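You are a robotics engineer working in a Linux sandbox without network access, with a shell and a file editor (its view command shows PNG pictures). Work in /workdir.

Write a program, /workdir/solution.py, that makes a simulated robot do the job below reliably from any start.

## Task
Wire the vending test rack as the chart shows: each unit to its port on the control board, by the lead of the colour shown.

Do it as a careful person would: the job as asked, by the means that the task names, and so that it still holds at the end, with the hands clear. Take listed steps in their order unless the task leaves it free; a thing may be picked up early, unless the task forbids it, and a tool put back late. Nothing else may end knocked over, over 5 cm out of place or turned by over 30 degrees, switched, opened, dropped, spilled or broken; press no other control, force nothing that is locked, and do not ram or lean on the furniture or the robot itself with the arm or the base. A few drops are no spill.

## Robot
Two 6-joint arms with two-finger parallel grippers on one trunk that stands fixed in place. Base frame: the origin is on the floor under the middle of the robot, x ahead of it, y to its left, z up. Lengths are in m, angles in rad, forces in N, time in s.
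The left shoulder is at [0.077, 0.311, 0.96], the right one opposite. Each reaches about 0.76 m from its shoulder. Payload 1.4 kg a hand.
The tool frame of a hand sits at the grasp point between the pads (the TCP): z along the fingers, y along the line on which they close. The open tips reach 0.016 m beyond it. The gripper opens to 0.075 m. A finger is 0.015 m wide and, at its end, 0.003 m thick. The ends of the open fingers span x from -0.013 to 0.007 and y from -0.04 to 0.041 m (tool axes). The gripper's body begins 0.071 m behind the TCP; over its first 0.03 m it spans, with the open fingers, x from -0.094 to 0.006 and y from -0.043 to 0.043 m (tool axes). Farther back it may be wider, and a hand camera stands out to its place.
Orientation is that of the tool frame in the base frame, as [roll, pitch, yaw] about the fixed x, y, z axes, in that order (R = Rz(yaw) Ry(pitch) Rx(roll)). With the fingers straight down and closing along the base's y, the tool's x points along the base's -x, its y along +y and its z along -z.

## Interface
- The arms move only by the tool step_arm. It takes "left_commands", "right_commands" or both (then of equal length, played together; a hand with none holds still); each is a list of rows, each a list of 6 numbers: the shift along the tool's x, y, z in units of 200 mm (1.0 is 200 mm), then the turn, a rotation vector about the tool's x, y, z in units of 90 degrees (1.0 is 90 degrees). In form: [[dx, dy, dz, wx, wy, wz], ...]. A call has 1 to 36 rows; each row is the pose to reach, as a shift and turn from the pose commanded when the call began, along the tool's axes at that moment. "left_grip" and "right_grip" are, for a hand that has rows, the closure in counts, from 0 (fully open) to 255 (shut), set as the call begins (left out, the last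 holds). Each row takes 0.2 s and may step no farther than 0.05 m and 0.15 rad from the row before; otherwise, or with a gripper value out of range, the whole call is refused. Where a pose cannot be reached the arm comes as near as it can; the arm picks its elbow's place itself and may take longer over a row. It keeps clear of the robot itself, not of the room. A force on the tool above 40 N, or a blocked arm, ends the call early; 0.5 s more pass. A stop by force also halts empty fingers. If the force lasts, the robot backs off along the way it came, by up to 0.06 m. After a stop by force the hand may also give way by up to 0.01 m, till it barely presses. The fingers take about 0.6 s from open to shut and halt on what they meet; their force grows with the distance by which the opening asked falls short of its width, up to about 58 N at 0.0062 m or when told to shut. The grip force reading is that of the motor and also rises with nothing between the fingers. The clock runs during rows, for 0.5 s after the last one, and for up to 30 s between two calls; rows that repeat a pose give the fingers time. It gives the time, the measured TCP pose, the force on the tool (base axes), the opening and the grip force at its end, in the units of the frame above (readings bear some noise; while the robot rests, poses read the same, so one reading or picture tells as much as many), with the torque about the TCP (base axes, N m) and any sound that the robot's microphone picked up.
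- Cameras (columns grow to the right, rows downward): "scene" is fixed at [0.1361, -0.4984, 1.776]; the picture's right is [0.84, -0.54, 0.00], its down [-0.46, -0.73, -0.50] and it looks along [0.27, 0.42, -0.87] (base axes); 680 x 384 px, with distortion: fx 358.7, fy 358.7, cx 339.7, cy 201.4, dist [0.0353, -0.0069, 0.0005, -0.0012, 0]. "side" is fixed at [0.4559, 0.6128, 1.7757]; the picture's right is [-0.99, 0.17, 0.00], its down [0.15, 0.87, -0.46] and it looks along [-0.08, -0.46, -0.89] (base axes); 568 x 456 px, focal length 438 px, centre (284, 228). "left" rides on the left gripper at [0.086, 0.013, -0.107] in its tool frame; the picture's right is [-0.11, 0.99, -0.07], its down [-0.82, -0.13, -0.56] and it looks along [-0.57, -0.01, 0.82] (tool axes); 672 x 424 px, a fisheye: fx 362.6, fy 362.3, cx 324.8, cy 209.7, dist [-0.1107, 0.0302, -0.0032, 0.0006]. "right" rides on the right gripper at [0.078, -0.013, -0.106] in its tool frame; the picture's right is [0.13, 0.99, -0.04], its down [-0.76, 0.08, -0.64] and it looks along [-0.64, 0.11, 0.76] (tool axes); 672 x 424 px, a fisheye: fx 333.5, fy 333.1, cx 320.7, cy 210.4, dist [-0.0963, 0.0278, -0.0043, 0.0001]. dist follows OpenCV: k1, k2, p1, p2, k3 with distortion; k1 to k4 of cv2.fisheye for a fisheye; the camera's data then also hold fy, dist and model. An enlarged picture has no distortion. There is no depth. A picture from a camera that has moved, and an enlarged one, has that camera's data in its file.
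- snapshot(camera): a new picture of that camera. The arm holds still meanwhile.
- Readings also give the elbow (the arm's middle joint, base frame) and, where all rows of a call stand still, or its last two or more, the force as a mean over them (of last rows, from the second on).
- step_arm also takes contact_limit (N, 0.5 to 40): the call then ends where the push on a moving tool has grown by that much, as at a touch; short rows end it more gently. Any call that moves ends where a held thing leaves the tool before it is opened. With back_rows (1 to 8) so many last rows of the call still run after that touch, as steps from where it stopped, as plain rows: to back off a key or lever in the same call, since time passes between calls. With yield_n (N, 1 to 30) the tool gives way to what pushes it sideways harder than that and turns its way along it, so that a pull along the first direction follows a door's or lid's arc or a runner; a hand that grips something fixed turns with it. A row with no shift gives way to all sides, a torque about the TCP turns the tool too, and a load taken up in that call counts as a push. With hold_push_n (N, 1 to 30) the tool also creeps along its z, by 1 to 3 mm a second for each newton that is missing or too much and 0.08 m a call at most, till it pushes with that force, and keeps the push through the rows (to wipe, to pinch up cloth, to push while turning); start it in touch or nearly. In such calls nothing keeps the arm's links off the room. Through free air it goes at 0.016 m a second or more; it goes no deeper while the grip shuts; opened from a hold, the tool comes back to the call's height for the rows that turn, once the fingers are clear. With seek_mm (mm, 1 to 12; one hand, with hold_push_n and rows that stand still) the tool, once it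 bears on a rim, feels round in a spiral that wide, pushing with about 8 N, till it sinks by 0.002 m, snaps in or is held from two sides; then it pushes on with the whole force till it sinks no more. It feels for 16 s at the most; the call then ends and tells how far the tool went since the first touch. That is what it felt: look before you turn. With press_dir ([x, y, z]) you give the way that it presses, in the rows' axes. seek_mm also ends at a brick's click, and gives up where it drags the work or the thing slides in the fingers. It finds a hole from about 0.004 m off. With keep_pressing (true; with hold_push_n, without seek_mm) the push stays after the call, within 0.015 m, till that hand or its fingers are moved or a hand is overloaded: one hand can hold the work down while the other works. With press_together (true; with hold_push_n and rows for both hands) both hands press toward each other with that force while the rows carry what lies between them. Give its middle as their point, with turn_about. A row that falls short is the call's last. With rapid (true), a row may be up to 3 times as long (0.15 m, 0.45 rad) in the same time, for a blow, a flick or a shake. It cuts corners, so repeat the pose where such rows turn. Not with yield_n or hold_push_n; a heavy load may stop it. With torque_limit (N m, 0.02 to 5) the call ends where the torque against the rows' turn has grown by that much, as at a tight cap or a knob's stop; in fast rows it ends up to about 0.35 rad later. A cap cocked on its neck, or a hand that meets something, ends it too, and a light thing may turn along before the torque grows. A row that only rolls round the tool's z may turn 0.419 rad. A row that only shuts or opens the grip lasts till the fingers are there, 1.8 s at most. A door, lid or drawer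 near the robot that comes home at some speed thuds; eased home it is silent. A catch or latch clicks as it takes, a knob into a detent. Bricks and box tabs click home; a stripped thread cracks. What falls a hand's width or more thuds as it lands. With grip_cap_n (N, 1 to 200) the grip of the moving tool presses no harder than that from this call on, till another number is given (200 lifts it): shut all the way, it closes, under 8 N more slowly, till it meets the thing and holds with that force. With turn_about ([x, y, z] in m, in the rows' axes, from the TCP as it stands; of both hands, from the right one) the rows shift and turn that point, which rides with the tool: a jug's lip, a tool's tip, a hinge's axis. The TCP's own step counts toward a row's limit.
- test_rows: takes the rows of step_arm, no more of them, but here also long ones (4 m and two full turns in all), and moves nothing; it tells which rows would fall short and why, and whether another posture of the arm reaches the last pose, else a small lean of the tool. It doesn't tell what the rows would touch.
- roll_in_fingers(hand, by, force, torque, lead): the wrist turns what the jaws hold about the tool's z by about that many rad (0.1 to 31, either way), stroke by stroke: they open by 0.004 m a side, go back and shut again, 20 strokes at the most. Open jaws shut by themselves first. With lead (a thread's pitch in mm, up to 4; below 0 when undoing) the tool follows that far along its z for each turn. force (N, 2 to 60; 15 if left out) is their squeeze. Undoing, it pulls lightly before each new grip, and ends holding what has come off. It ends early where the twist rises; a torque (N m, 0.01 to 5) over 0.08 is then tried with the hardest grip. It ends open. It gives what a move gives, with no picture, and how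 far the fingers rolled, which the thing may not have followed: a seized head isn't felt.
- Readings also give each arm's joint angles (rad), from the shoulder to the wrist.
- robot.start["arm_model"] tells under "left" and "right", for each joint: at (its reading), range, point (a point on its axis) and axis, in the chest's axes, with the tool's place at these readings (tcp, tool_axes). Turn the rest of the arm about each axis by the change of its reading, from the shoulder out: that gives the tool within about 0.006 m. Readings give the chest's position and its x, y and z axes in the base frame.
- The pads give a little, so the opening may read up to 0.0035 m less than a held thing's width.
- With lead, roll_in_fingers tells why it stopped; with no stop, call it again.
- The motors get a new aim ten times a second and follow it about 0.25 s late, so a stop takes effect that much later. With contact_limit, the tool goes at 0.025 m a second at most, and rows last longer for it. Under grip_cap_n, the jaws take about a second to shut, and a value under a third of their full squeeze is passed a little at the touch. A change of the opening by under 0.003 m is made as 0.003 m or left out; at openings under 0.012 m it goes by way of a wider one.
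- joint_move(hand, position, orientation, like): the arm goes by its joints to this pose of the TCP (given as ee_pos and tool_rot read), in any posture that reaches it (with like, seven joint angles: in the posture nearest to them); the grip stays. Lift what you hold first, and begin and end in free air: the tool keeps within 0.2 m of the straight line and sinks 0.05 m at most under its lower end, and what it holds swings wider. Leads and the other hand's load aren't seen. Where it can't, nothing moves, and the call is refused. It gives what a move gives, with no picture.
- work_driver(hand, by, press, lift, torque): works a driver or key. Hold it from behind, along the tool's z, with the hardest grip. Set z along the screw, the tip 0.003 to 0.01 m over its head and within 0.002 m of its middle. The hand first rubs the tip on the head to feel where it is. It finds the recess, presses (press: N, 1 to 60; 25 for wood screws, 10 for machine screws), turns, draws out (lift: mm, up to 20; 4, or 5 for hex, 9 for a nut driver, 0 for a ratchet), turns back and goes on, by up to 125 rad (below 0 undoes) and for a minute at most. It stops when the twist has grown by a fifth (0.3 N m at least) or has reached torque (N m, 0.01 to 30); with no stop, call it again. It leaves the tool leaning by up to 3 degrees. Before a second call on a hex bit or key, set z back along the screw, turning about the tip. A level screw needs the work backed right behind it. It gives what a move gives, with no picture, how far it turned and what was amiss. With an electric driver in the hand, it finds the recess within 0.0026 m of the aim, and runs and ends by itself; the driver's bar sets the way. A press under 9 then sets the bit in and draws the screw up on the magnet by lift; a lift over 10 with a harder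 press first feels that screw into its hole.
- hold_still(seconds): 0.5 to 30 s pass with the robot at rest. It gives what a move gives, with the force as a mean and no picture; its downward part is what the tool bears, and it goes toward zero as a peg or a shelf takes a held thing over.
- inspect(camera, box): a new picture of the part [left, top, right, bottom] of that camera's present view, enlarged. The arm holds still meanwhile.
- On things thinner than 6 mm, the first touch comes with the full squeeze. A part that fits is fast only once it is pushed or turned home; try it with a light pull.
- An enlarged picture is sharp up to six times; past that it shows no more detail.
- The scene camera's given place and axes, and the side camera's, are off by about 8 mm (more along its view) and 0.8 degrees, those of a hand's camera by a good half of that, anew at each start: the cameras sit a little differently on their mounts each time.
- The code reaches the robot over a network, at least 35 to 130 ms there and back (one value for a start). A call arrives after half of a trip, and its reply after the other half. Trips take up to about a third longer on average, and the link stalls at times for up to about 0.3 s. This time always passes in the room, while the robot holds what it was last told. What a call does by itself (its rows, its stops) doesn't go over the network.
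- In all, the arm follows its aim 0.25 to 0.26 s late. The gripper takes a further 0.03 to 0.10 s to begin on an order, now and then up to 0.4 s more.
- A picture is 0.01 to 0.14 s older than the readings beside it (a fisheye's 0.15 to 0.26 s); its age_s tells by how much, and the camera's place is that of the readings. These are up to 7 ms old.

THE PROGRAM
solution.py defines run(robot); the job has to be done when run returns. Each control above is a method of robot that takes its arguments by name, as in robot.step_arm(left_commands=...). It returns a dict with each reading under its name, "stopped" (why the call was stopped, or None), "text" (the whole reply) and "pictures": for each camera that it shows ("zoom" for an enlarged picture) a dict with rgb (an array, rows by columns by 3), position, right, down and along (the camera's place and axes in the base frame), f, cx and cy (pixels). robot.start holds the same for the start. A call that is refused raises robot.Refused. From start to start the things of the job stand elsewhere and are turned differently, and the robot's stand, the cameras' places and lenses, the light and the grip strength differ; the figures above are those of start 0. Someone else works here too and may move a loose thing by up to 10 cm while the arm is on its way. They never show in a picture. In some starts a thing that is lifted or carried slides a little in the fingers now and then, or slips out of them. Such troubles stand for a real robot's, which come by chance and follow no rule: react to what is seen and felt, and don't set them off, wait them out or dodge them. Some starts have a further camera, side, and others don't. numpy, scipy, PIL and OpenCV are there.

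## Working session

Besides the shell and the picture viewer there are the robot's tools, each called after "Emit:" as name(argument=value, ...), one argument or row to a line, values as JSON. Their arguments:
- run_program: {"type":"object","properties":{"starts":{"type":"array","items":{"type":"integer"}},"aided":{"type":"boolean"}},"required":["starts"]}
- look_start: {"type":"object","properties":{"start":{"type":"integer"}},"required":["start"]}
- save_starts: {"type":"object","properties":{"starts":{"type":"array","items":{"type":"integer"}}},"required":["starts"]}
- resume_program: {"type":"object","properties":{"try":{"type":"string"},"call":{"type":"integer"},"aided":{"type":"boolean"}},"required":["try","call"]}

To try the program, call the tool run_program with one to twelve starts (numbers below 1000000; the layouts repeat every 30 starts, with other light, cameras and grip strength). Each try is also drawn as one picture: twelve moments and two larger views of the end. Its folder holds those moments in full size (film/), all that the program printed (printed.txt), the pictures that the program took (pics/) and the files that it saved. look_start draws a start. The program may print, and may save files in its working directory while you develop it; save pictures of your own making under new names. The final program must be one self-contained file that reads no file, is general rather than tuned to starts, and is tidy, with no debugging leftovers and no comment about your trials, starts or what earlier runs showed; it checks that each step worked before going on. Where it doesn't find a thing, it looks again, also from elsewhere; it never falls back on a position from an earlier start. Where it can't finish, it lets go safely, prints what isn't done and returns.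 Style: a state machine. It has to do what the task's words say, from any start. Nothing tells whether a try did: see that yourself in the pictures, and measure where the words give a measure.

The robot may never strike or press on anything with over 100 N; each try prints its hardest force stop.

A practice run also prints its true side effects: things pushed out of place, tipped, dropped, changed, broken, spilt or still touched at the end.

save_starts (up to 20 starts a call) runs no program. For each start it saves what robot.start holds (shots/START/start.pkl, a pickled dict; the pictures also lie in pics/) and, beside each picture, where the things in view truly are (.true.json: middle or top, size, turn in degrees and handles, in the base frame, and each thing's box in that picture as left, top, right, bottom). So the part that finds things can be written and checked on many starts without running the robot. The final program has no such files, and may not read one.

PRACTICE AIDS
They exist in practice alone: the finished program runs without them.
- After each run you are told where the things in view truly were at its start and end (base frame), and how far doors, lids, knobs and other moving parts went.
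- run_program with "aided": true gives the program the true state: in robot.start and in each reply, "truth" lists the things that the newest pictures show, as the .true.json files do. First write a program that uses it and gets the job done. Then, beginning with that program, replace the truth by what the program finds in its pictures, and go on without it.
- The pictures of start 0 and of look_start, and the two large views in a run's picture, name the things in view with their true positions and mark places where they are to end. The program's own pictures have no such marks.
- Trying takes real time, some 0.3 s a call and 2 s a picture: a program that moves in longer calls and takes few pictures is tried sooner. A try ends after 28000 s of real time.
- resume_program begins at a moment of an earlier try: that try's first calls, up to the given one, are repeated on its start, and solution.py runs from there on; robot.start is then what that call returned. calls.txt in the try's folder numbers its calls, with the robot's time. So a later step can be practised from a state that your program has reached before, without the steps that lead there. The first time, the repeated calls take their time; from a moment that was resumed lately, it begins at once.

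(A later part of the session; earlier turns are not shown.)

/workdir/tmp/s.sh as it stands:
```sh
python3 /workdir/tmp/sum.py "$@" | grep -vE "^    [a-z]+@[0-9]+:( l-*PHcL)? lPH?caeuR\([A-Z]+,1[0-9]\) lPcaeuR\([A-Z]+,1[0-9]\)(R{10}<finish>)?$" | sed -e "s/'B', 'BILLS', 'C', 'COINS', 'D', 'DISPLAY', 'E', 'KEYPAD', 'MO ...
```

Emit:
run_program(
  starts=[365,366,368,364,362,38,66,68,6,98],
  aided=true,
)

```text
start 365: the program ran to its end; ended at 580 s after 519 calls; force stops 0; side effects: none; picture: runs/072_start365/film.png
truly, at the start (base frame, m): yellow lead middle [0.573, 0.325, 0.748]; yellow plug middle [0.666, 0.343, 0.752], turned -83.0 degrees; yellow plug middle [0.674, 0.274, 0.752], turned -83.0 degrees; blue lead middle [0.302, 0.04, 0.748]; blue plug middle [0.374, 0.09, 0.752], turned -79.0 degrees; blue plug middle [0.388, 0.022, 0.752], turned -79.0 degrees; green lead middle [0.293, -0.108, 0.748]; green plug middle [0.381, -0.099, 0.752], turned -107.0 degrees; green plug middle [0.36, -0.165, 0.752], turned -107.0 degrees; white lead middle [0.393, -0.358, 0.748]; white plug middle [0.507, -0.355, 0.752], turned -107.0 degrees; white plug middle [0.487, -0.422, 0.752], turned -107.0 degrees; red lead middle [0.479, -0.534, 0.746]; red plug middle [0.577, -0.464, 0.752], turned -71.0 degrees; red plug middle [0.6, -0.53, 0.752], turned -71.0 degrees
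truly, at the end (base frame, m): yellow lead middle [0.378, 0.184, 0.774]; yellow plug middle [0.474, 0.264, 0.79], turned -95.0 degrees; yellow plug middle [0.452, 0.065, 0.79], turned -97.0 degrees; blue lead middle [0.382, 0.15, 0.773]; blue plug middle [0.464, 0.176, 0.79], turned -97.0 degrees; blue plug middle [0.457, 0.106, 0.79], turned -97.0 degrees; green lead middle [0.355, -0.082, 0.78]; green plug middle [0.439, -0.057, 0.79], turned -97.0 degrees; green plug middle [0.431, -0.127, 0.79], turned -97.0 degrees; white lead middle [0.345, -0.082, 0.766]; white plug middle [0.446, 0.024, 0.79], turned -96.0 degrees; white plug middle [0.421, -0.207, 0.79], turned -97.0 degrees; red lead middle [0.336, -0.137, 0.767]; red plug middle [0.441, -0.017, 0.79], turned -95.0 degrees; red plug middle [0.413, -0.279, 0.79], turned -96.0 degrees

start 366: the program ran to its end; ended at 928 s after 797 calls; force stops 0; side effects: none; picture: runs/072_start366/film.png
truly, at the start (base frame, m): yellow lead middle [0.66, 0.441, 0.742]; yellow plug middle [0.768, 0.442, 0.747], turned -109.0 degrees; yellow plug middle [0.745, 0.375, 0.747], turned -109.0 degrees; blue lead middle [0.393, 0.116, 0.743]; blue plug middle [0.471, 0.156, 0.747], turned -86.0 degrees; blue plug middle [0.476, 0.087, 0.747], turned -86.0 degrees; green lead middle [0.388, -0.105, 0.743]; green plug middle [0.472, -0.077, 0.747], turned -94.0 degrees; green plug middle [0.467, -0.147, 0.747], turned -94.0 degrees; white lead middle [0.563, -0.254, 0.742]; white plug middle [0.653, -0.323, 0.747], turned -109.0 degrees; red lead middle [0.577, -0.366, 0.742]; red plug middle [0.693, -0.399, 0.747], turned -123.0 degrees; red plug middle [0.656, -0.458, 0.747], turned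 -123.0 degrees
truly, at the end (base frame, m): yellow lead middle [0.432, 0.198, 0.762]; yellow plug middle [0.52, 0.297, 0.785], turned -89.0 degrees; yellow plug middle [0.518, 0.097, 0.785], turned -92.0 degrees; blue lead middle [0.439, 0.173, 0.774]; blue plug middle [0.519, 0.208, 0.784], turned -91.0 degrees; blue plug middle [0.519, 0.138, 0.784], turned -90.0 degrees; green lead middle [0.436, -0.06, 0.774]; green plug middle [0.517, -0.026, 0.784], turned -91.0 degrees; green plug middle [0.516, -0.096, 0.784], turned -91.0 degrees; white lead middle [0.442, -0.063, 0.761]; white plug middle [0.516, 0.055, 0.784], turned -89.0 degrees; white plug middle [0.514, -0.177, 0.784], turned -91.0 degrees; red lead middle [0.422, -0.116, 0.761]; red plug middle [0.515, 0.014, 0.785], turned -89.0 degrees; red plug middle [0.513, -0.249, 0.785], turned -90.0 degrees

start 368: the program ran to its end; ended at 815 s after 709 calls; force stops 0; side effects: none; picture: runs/072_start368/film.png
truly, at the start (base frame, m): yellow lead middle [0.696, 0.332, 0.734]; yellow plug middle [0.804, 0.328, 0.738], turned -111.0 degrees; yellow plug middle [0.779, 0.263, 0.738], turned -111.0 degrees; blue lead middle [0.425, 0.111, 0.734]; blue plug middle [0.507, 0.145, 0.738], turned -91.0 degrees; blue plug middle [0.506, 0.075, 0.738], turned -91.0 degrees; green lead middle [0.427, -0.12, 0.734]; green plug middle [0.509, -0.086, 0.738], turned -91.0 degrees; green plug middle [0.508, -0.156, 0.738], turned -91.0 degrees; white lead middle [0.683, -0.268, 0.734]; white plug middle [0.789, -0.227, 0.738], turned -87.0 degrees; white plug middle [0.793, -0.297, 0.738], turned -87.0 degrees; red lead middle [0.645, -0.521, 0.731]; red plug middle [0.748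, -0.458, 0.738], turned -75.0 degrees; red plug middle [0.766, -0.526, 0.738], turned -75.0 degrees; vending test rack middle [0.604, 0.018, 0.794], turned -91.0 degrees
truly, at the end (base frame, m): yellow lead middle [0.458, 0.189, 0.752]; yellow plug middle [0.546, 0.286, 0.776], turned -89.0 degrees; yellow plug middle [0.543, 0.086, 0.776], turned -94.0 degrees; blue lead middle [0.464, 0.163, 0.765]; blue plug middle [0.546, 0.196, 0.776], turned -91.0 degrees; blue plug middle [0.544, 0.126, 0.776], turned -91.0 degrees; green lead middle [0.46, -0.071, 0.765]; green plug middle [0.541, -0.038, 0.776], turned -92.0 degrees; green plug middle [0.539, -0.108, 0.776], turned -91.0 degrees; white lead middle [0.458, -0.06, 0.751]; white plug middle [0.541, 0.044, 0.776], turned -90.0 degrees; white plug middle [0.537, -0.189, 0.776], turned -91.0 degrees; red lead middle [0.446, -0.127, 0.752]; red plug middle [0.541, 0.003, 0.776], turned -91.0 degrees; red plug middle [0.536, -0.261, 0.776], turned -91.0 degrees

start 364: the program ran to its end; ended at 675 s after 603 calls; force stops 0; side effects: none; picture: runs/072_start364/film.png
truly, at the start (base frame, m): yellow lead middle [0.644, 0.364, 0.736]; yellow plug middle [0.734, 0.343, 0.74], turned -105.0 degrees; yellow plug middle [0.716, 0.276, 0.74], turned -105.0 degrees; blue lead middle [0.382, 0.082, 0.736]; blue plug middle [0.47, 0.088, 0.74], turned -109.0 degrees; blue plug middle [0.447, 0.022, 0.74], turned -109.0 degrees; green lead middle [0.373, -0.069, 0.736]; green plug middle [0.461, -0.063, 0.74], turned -109.0 degrees; green plug middle [0.438, -0.129, 0.74], turned -109.0 degrees; white lead middle [0.582, -0.348, 0.736]; white plug middle [0.677, -0.286, 0.74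], turned -75.0 degrees; white plug middle [0.695, -0.354, 0.74], turned -75.0 degrees; red lead middle [0.581, -0.497, 0.736]; red plug middle [0.697, -0.465, 0.74], turned -92.0 degrees; red plug middle [0.695, -0.535, 0.74], turned -92.0 degrees
truly, at the end (base frame, m): yellow lead middle [0.438, 0.222, 0.76]; yellow plug middle [0.53, 0.302, 0.778], turned -93.0 degrees; yellow plug middle [0.511, 0.103, 0.778], turned -97.0 degrees; blue lead middle [0.44, 0.187, 0.762]; blue plug middle [0.522, 0.213, 0.778], turned -96.0 degrees; blue plug middle [0.515, 0.144, 0.778], turned -96.0 degrees; green lead middle [0.413, -0.046, 0.768]; green plug middle [0.498, -0.02, 0.778], turned -96.0 degrees; green plug middle [0.49, -0.089, 0.778], turned -96.0 degrees; white lead middle [0.404, -0.044, 0.754]; white plug middle [0.505, 0.062, 0.778], turned -95.0 degrees; white plug middle [0.48, -0.169, 0.778], turned -97.0 degrees; red lead middle [0.396, -0.1, 0.756]; red plug middle [0.501, 0.021, 0.778], turned -95.0 degrees; red plug middle [0.473, -0.241, 0.778], turned -96.0 degrees

start 362: the program ran to its end; ended at 700 s after 646 calls; force stops 0; side effects: none; picture: runs/072_start362/film.png
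truly, at the start (base frame, m): yellow lead middle [0.661, 0.443, 0.733]; yellow plug middle [0.769, 0.444, 0.737], turned -108.0 degrees; yellow plug middle [0.748, 0.378, 0.737], turned -108.0 degrees; blue lead middle [0.363, 0.169, 0.733]; blue plug middle [0.449, 0.193, 0.737], turned -98.0 degrees; blue plug middle [0.439, 0.124, 0.737], turned -98.0 degrees; green lead middle [0.344, -0.091, 0.733]; green plug middle [0.427, -0.059, 0.737], turned -92.0 degrees; green plug middle [0.424, -0.129, 0.737], turned -92.0 degrees; white lead middle [0.462, -0.336, 0.734]; white plug middle [0.574, -0.296, 0.737], turned -81.0 degrees; white plug middle [0.561, -0.344, 0.738], turned -73.0 degrees; red lead middle [0.504, -0.411, 0.735]; red plug middle [0.621, -0.417, 0.737], turned -106.0 degrees; red plug middle [0.61, -0.465, 0.737], turned -106.0 degrees
truly, at the end (base frame, m): yellow lead middle [0.417, 0.231, 0.752]; yellow plug middle [0.511, 0.325, 0.775], turned -91.0 degrees; yellow plug middle [0.498, 0.125, 0.775], turned -96.0 degrees; blue lead middle [0.423, 0.206, 0.765]; blue plug middle [0.505, 0.236, 0.775], turned -94.0 degrees; blue plug middle [0.501, 0.166, 0.775], turned -94.0 degrees; green lead middle [0.406, -0.028, 0.765]; green plug middle [0.489, 0.002, 0.775], turned -94.0 degrees; green plug middle [0.484, -0.068, 0.775], turned -94.0 degrees; white lead middle [0.397, -0.025, 0.75]; white plug middle [0.493, 0.084, 0.775], turned -93.0 degrees; white plug middle [0.477, -0.148, 0.775], turned -95.0 degrees; red lead middle [0.39, -0.083, 0.757]; red plug middle [0.472, -0.22, 0.775], turned 86.0 degrees; red plug middle [0.49, 0.043, 0.775], turned 87.0 degrees

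start 38: the program ran to its end; ended at 875 s after 729 calls; force stops 1, the hardest at 40 N; side effects: none; picture: runs/072_start38/film.png
truly, at the start (base frame, m): yellow lead middle [0.696, 0.332, 0.736]; yellow plug middle [0.804, 0.328, 0.74], turned -111.0 degrees; yellow plug middle [0.779, 0.263, 0.74], turned -111.0 degrees; blue lead middle [0.425, 0.111, 0.736]; blue plug middle [0.507, 0.145, 0.74], turned -91.0 degrees; blue plug middle [0.506, 0.075, 0.74], turned -91.0 degrees; green lead middle [0.427, -0.12, 0.736]; green plug middle [0.509, -0.086, 0.74], turned -91.0 degrees; green plug middle [0.508, -0.156, 0.74], turned -91.0 degrees; white lead middle [0.683, -0.268, 0.736]; white plug middle [0.789, -0.227, 0.74], turned -87.0 degrees; white plug middle [0.793, -0.297, 0.74], turned -87.0 degrees; red lead middle [0.645, -0.521, 0.733]; red plug middle [0.748, -0.458, 0.74], turned -75.0 degrees; red plug middle [0.766, -0.526, 0.74], turned -75.0 degrees
truly, at the end (base frame, m): yellow lead middle [0.46, 0.186, 0.754]; yellow plug middle [0.548, 0.286, 0.778], turned -91.0 degrees; yellow plug middle [0.544, 0.086, 0.778], turned -92.0 degrees; blue lead middle [0.465, 0.162, 0.768]; blue plug middle [0.546, 0.196, 0.778], turned -91.0 degrees; blue plug middle [0.544, 0.126, 0.778], turned -91.0 degrees; green lead middle [0.46, -0.071, 0.767]; green plug middle [0.541, -0.038, 0.778], turned -91.0 degrees; green plug middle [0.54, -0.108, 0.778], turned -91.0 degrees; white lead middle [0.454, -0.061, 0.757]; white plug middle [0.541, 0.044, 0.778], turned -91.0 degrees; white plug middle [0.537, -0.189, 0.778], turned -91.0 degrees; red lead middle [0.446, -0.126, 0.755]; red plug middle [0.54, 0.003,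 0.778], turned -90.0 degrees; red plug middle [0.535, -0.261, 0.778], turned -91.0 degrees

start 66: the program ran to its end; ended at 986 s after 937 calls; force stops 1, the hardest at 40 N; side effects: none; picture: runs/072_start66/film.png
truly, at the start (base frame, m): yellow lead middle [0.66, 0.441, 0.74]; yellow plug middle [0.768, 0.442, 0.745], turned -109.0 degrees; yellow plug middle [0.745, 0.375, 0.745], turned -109.0 degrees; blue lead middle [0.393, 0.116, 0.741]; blue plug middle [0.471, 0.156, 0.745], turned -86.0 degrees; blue plug middle [0.476, 0.087, 0.745], turned -86.0 degrees; green lead middle [0.388, -0.105, 0.741]; green plug middle [0.472, -0.077, 0.745], turned -94.0 degrees; green plug middle [0.467, -0.147, 0.745], turned -94.0 degrees; white lead middle [0.563, -0.254, 0.74]; white plug middle [0.677, -0.256, 0.745], turned -109.0 degrees; white plug middle [0.653, -0.323, 0.745], turned -109.0 degrees; red lead middle [0.577, -0.366, 0.74]; red plug middle [0.693, -0.399, 0.745], turned -123.0 degrees; red plug middle [0.656, -0.458, 0.745], turned -123.0 degrees
truly, at the end (base frame, m): yellow lead middle [0.431, 0.198, 0.76]; yellow plug middle [0.519, 0.297, 0.782], turned -89.0 degrees; yellow plug middle [0.517, 0.097, 0.783], turned -92.0 degrees; blue lead middle [0.437, 0.174, 0.772]; blue plug middle [0.518, 0.208, 0.782], turned -91.0 degrees; blue plug middle [0.517, 0.138, 0.782], turned -91.0 degrees; green lead middle [0.433, -0.059, 0.772]; green plug middle [0.515, -0.026, 0.782], turned -92.0 degrees; green plug middle [0.514, -0.096, 0.782], turned -91.0 degrees; white lead middle [0.438, -0.06, 0.758]; white plug middle [0.514, 0.055, 0.782], turned -90.0 degrees; white plug middle [0.511, -0.177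, 0.782], turned -91.0 degrees; red lead middle [0.42, -0.115, 0.759]; red plug middle [0.513, 0.014, 0.782], turned -90.0 degrees; red plug middle [0.51, -0.249, 0.783], turned -91.0 degrees

start 68: the program ran to its end; ended at 788 s after 712 calls; force stops 0; side effects: none; picture: runs/072_start68/film.png
truly, at the start (base frame, m): yellow lead middle [0.696, 0.332, 0.734]; yellow plug middle [0.804, 0.328, 0.738], turned -111.0 degrees; yellow plug middle [0.779, 0.263, 0.738], turned -111.0 degrees; blue lead middle [0.425, 0.111, 0.734]; blue plug middle [0.507, 0.145, 0.738], turned -91.0 degrees; blue plug middle [0.506, 0.075, 0.738], turned -91.0 degrees; green lead middle [0.427, -0.12, 0.734]; green plug middle [0.509, -0.086, 0.738], turned -91.0 degrees; green plug middle [0.508, -0.156, 0.738], turned -91.0 degrees; white lead middle [0.683, -0.268, 0.734]; white plug middle [0.789, -0.227, 0.738], turned -87.0 degrees; white plug middle [0.793, -0.297, 0.738], turned -87.0 degrees; red lead middle [0.645, -0.521, 0.731]; red plug middle [0.748, -0.458, 0.738], turned -75.0 degrees; red plug middle [0.766, -0.526, 0.738], turned -75.0 degrees; vending test rack middle [0.604, 0.018, 0.794], turned -91.0 degrees
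truly, at the end (base frame, m): yellow lead middle [0.46, 0.186, 0.752]; yellow plug middle [0.548, 0.286, 0.776], turned -90.0 degrees; yellow plug middle [0.544, 0.085, 0.776], turned -92.0 degrees; blue lead middle [0.465, 0.162, 0.765]; blue plug middle [0.546, 0.196, 0.776], turned -91.0 degrees; blue plug middle [0.545, 0.126, 0.776], turned -91.0 degrees; green lead middle [0.46, -0.072, 0.765]; green plug middle [0.541, -0.038, 0.776], turned -91.0 degrees; green plug middle [0.541, -0.108, 0.776], turned -90.0 degrees; white lead middle [0.453, -0.063, 0.756]; white plug middle [0.542, 0.044, 0.776], turned -90.0 degrees; white plug middle [0.537, -0.189, 0.776], turned -91.0 degrees; red lead middle [0.447, -0.126, 0.753]; red plug middle [0.541, 0.003, 0.776], turned -90.0 degrees; red plug middle [0.536, -0.261, 0.776], turned -91.0 degrees

start 6: the program ran to its end; ended at 940 s after 836 calls; force stops 0; side effects: none; picture: runs/072_start6/film.png
truly, at the start (base frame, m): yellow lead middle [0.66, 0.441, 0.737]; yellow plug middle [0.768, 0.442, 0.741], turned -109.0 degrees; yellow plug middle [0.745, 0.375, 0.741], turned -109.0 degrees; blue lead middle [0.393, 0.116, 0.737]; blue plug middle [0.471, 0.156, 0.741], turned -86.0 degrees; blue plug middle [0.476, 0.087, 0.741], turned -86.0 degrees; green lead middle [0.388, -0.105, 0.737]; green plug middle [0.472, -0.077, 0.741], turned -94.0 degrees; green plug middle [0.467, -0.147, 0.741], turned -94.0 degrees; white lead middle [0.563, -0.254, 0.737]; white plug middle [0.677, -0.256, 0.742], turned -109.0 degrees; white plug middle [0.653, -0.323, 0.741], turned -109.0 degrees; red lead middle [0.577, -0.366, 0.737]; red plug middle [0.693, -0.399, 0.741],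 turned -123.0 degrees; red plug middle [0.656, -0.458, 0.741], turned -123.0 degrees
truly, at the end (base frame, m): yellow lead middle [0.431, 0.199, 0.756]; yellow plug middle [0.52, 0.297, 0.779], turned -89.0 degrees; yellow plug middle [0.517, 0.098, 0.779], turned -93.0 degrees; blue lead middle [0.438, 0.174, 0.769]; blue plug middle [0.519, 0.208, 0.779], turned -91.0 degrees; blue plug middle [0.518, 0.138, 0.779], turned -91.0 degrees; green lead middle [0.433, -0.059, 0.768]; green plug middle [0.515, -0.026, 0.779], turned -91.0 degrees; green plug middle [0.513, -0.096, 0.779], turned -91.0 degrees; white lead middle [0.44, -0.062, 0.753]; white plug middle [0.515, 0.056, 0.779], turned -90.0 degrees; white plug middle [0.511, -0.176, 0.779], turned -92.0 degrees; red lead middle [0.419, -0.115, 0.756]; red plug middle [0.513, 0.015, 0.779], turned -90.0 degrees; red plug middle [0.508, -0.249, 0.779], turned -91.0 degrees

start 98: the program ran to its end; ended at 899 s after 755 calls; force stops 0; side effects: none; picture: runs/072_start98/film.png
truly, at the start (base frame, m): yellow lead middle [0.696, 0.332, 0.742]; yellow plug middle [0.804, 0.328, 0.746], turned -111.0 degrees; yellow plug middle [0.779, 0.263, 0.746], turned -111.0 degrees; blue lead middle [0.425, 0.111, 0.742]; blue plug middle [0.507, 0.145, 0.746], turned -91.0 degrees; blue plug middle [0.506, 0.075, 0.746], turned -91.0 degrees; green lead middle [0.427, -0.12, 0.742]; green plug middle [0.509, -0.086, 0.746], turned -91.0 degrees; green plug middle [0.508, -0.156, 0.746], turned -91.0 degrees; white lead middle [0.683, -0.268, 0.742]; white plug middle [0.789, -0.227, 0.746], turned -87.0 degrees; white plug middle [0.793, -0.297, 0.746], turned -87.0 degrees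; red lead middle [0.645, -0.521, 0.739]; red plug middle [0.748, -0.458, 0.746], turned -75.0 degrees; red plug middle [0.766, -0.526, 0.746], turned -75.0 degrees
truly, at the end (base frame, m): yellow lead middle [0.462, 0.185, 0.759]; yellow plug middle [0.548, 0.285, 0.784], turned -90.0 degrees; yellow plug middle [0.548, 0.085, 0.784], turned -91.0 degrees; blue lead middle [0.467, 0.16, 0.774]; blue plug middle [0.548, 0.195, 0.784], turned -90.0 degrees; blue plug middle [0.548, 0.125, 0.784], turned -90.0 degrees; green lead middle [0.467, -0.073, 0.773]; green plug middle [0.548, -0.039, 0.784], turned -90.0 degrees; green plug middle [0.548, -0.109, 0.784], turned -90.0 degrees; white lead middle [0.459, -0.066, 0.761]; white plug middle [0.546, 0.043, 0.784], turned -89.0 degrees; white plug middle [0.546, -0.19, 0.784], turned -90.0 degrees; red lead middle [0.454, -0.129, 0.761]; red plug middle [0.546, 0.002, 0.784], turned -89.0 degrees; red plug middle [0.545, -0.262, 0.784], turned -90.0 degrees
```

```bash
cd /workdir && cp dev/core.py dev/core_072.py; for s in 38 66; do echo == $s; grep -n -B6 -A3 '!!.*force' runs/072_start$s/out.txt | cut -c1-220; done; sh tmp/s.sh 072 | sed -E 's/-{6,}/~/g' | cut -c1-600
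```

```text
== 38
202-[307] t=367 rt=524 PLAN yellow None ([-70.5 314.9  10. ] rpy[  0. -14.  -2.], [-22.1 231.8   7. ] rpy[ 0.  0. 30.])
203-      plan_grasp (twist  rpy[-13.   0. -12.] hold [-10.9   0.   10.4] rpy[180.  43. 180.] open 0.040 plug [-20.6 232.8  10.3] rpy[ 2.  -0.3 30. ], [-13.  67.  45.] rpy[0. 0. 0.]) 
204-[307] t=367 rt=524 PICK yellow B 
205-      confirm ([-25.8 231.6   8.4] rpy[ 0.3  0.3 29.9], 0.91) 
206-      settle True [ 0.6 -0.5  0.2]
207-      confirm ([-26.1 231.3   8.1] rpy[ 0.2  0.1 30.1], 0.89) 
208:      !! left stopped in row 3 (left hand): the force on the tool passed its limit at 40 N (the readings are from after the stop); the commanded pose is now the measured one None [-36.5 230.1  23.1] rpy[-162.4   41.5
209-      settle True [1.3 0.3 3.7]
210-[316] t=379 rt=536 CARRY yellow B 
211-      sight_rack True [-51.7  66.2  61.1] rpy[-0.2  0.1 -0.1]
== 66
48-      plan_grasp (twist  rpy[0. 0. 0.] hold [-10.3   0.   11. ] rpy[180.  40. 180.] open 0.040 plug [-51.2  65.7   5.3] rpy[  0.8   2.4 -31.6], [-13. 108.  45.] rpy[0. 0. 0.]) 
49-[87] t=99 rt=148 PICK blue A 
50-      confirm ([-54.3  67.5   5.6] rpy[ -0.2   0.1 -32.2], 0.92) 
51-      settle True [-1.4  0.2 -2.2]
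52-      confirm ([-52.5  67.6   7.2] rpy[  0.1  -0.3 -31.9], 0.94) 
53-      settle True [ 0.7  0.8 -0.9]
54:      !! left stopped in row 1 (left hand): the force on the tool passed its limit at 40 N (the readings are from after the stop); the commanded pose is now the measured one None [-61.4  72.3  17.6] rpy[-179.8   40.2 
55-[95] t=108 rt=158 CARRY blue A 
56-      sight_rack True [-51.5 109.3  57.2] rpy[ 0.2  0.4 -0.2]
57-      measure_hold True w 0.0177 [-12.3   0.2  10.2] rpy[-179.9   39.6  179.6]
072_start6 [835] t=937 rt=1406 
    green@116: lPcaebabaebabaebabaXL lPcaeuR(E,16) lPcaeuR(BI,14)
    white@426: l--PHFFT l<plan_prop>P<prop>D<unprop>s lPHcaeuR(C,16) lPcaeuR(DI,10)
    OK 10
072_start38 [728] t=872 rt=1206 
    yellow@193: l~Ds l--PHFcL lPcaeuR(B,16) lPcaeuR(CO,16)
    white@381: l~Ds l-PHFcL l-PcL lPcaeuR(C,16) lPcaeuR(DI,14)
    red@577: l-----Ds lPHcaeuR(D,16) lPcaeuR(MO,16)RRRRRRRRRR<finish>
    OK 10
072_start66 [936] t=983 rt=1490 
    blue@45: lPcaeuR(KE,16) lPcaeuR(A,-)GuR(A,16)
    green@145: lPcaebabaebaebabaebaXL lPcaeuR(E,16) lPcaeuR(BI,18)
    yellow@331: l~Ds lPHcaeuR(B,16) lPcaeuR(CO,14)
    white@455: l--PHFFT l<plan_prop>P<prop> l<plan_prop>P<prop>D<unprop>s lPHcaeuR(C,16) lPcaeuR(DI,16)
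    OK 10
072_start68 [711] t=786 rt=1141 
    yellow@196: l~Ds l--PHFcL lPcaeuR(B,14) lPcaeuR(CO,14)
    white@378: l~Ds l--PHFcL lPcaeuR(C,16) lPcaeuR(DI,14)
    red@558: l~Ds lPHcaeuR(D,16) lPcaeuR(MO,16)RRRRRRRRRR<finish>
    OK 10
072_start98 [754] t=896 rt=1250 
    yellow@192: l~Ds l~Ds l--PHFcL lPcaeuR(B,16) lPcaeuR(CO,14)
    white@404: l~Ds l-PHFcL l-PcL lPcaeuR(C,16) lPcaeuR(DI,14)
    red@598: l~Ds lPHcaeuR(D,12) lPcaeuR(MO,16)RRRRRRRRRR<finish>
    OK 10
072_start362 [645] t=697 rt=1054 
    green@117: lPcaeubaeuR(E,16) lPcaeuR(BI,12)
    yellow@209: l-----Ds lPHcaeuR(B,14) lPcaeuR(CO,14)
    white@327: lPHcabaeuR(C,16) lPcaeuR(DI,12)
    red@430: l--PHcL lPHcL lPcabaeuR(D,12) lPcaeuR(MO,14)RRRRRRRRRR<finish>
    OK 10
072_start364 [602] t=672 rt=1001 
    yellow@191: l---Ds l--PHcL lPcaeuR(B,16) lPcaeuR(CO,18)
    red@460: lPHcabaeuR(D,14) lPcaeuR(MO,12)RRRRRRRRRR<finish>
    OK 10
072_start365 [518] t=577 rt=866 
    OK 10
072_start366 [796] t=924 rt=1343 
    green@121: lPcaeuR(E,12) lPcaebababaebaeuR(BI,18)
    yellow@253: l-----Ds lPHcaeuR(B,14) lPcaebaeuR(CO,12)
    white@388: l--PHFFT l<plan_prop>P<prop>D<unprop>s lPHcaeuR(C,14) lPcaeuR(DI,14)
    OK 10
072_start368 [708] t=812 rt=1152 
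    yellow@197: l~Ds l--PHFcL lPcaeuR(B,12) lPcaeuR(CO,12)
    white@379: l~Ds l--PHFcL lPcaeuR(C,16) lPcaeuR(DI,12)
    red@557: l-----Ds lPHcaeuR(D,12) lPcaeuR(MO,16)RRRRRRRRRR<finish>
    OK 10
```

```bash
cd /workdir && sed -n '90,96p' runs/072_start66/calls.txt | cut -c1-300; echo; sed -n '308,317p' runs/072_start38/calls.txt | cut -c1-300; ls runs/072_start66; grep -n "force" runs/069_start364/calls.txt | cut -c1-300 | head; cat tmp/lg.py | head -30
```

```text
90 103.1 s step_arm
91 103.2 s inspect
92 104.2 s step_arm
93 105.2 s step_arm
94 106.1 s step_arm
95 107.5 s step_arm
96 109.5 s step_arm

308 370.4 s step_arm
309 370.5 s inspect
310 372.2 s step_arm
311 372.4 s inspect
312 373.7 s step_arm
313 374.8 s step_arm
314 375.8 s step_arm
315 377.2 s step_arm
316 378.9 s step_arm
317 382.6 s step_arm
calls.txt
film
film.png
log.pkl
out.txt
pics
printed.txt
solution.py
st
v
import sys,glob; sys.path.insert(0,'/workdir/dev')
from harness import *
d,a,b=sys.argv[1:4]
for n,name,k,o,dt in loadlog('/workdir/runs/'+d):
    if int(a)<=n<=int(b) and name=='step_arm':
        h='left' if 'left_commands' in k else 'right'
        print(n,h[0],len(k[h+'_commands']),np.round(np.array(k[h+'_commands'][-1])*[200,200,200,90,90,90],1),k.get(h+'_grip',''),o[h+'_ee_pos'],o[h+'_contact_force'],o[h+'_width'],np.round(np.delete(o[h+'_joint angles'],2),2),(o['stopped'] or '')[:90],o.get('heard') or '')
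```

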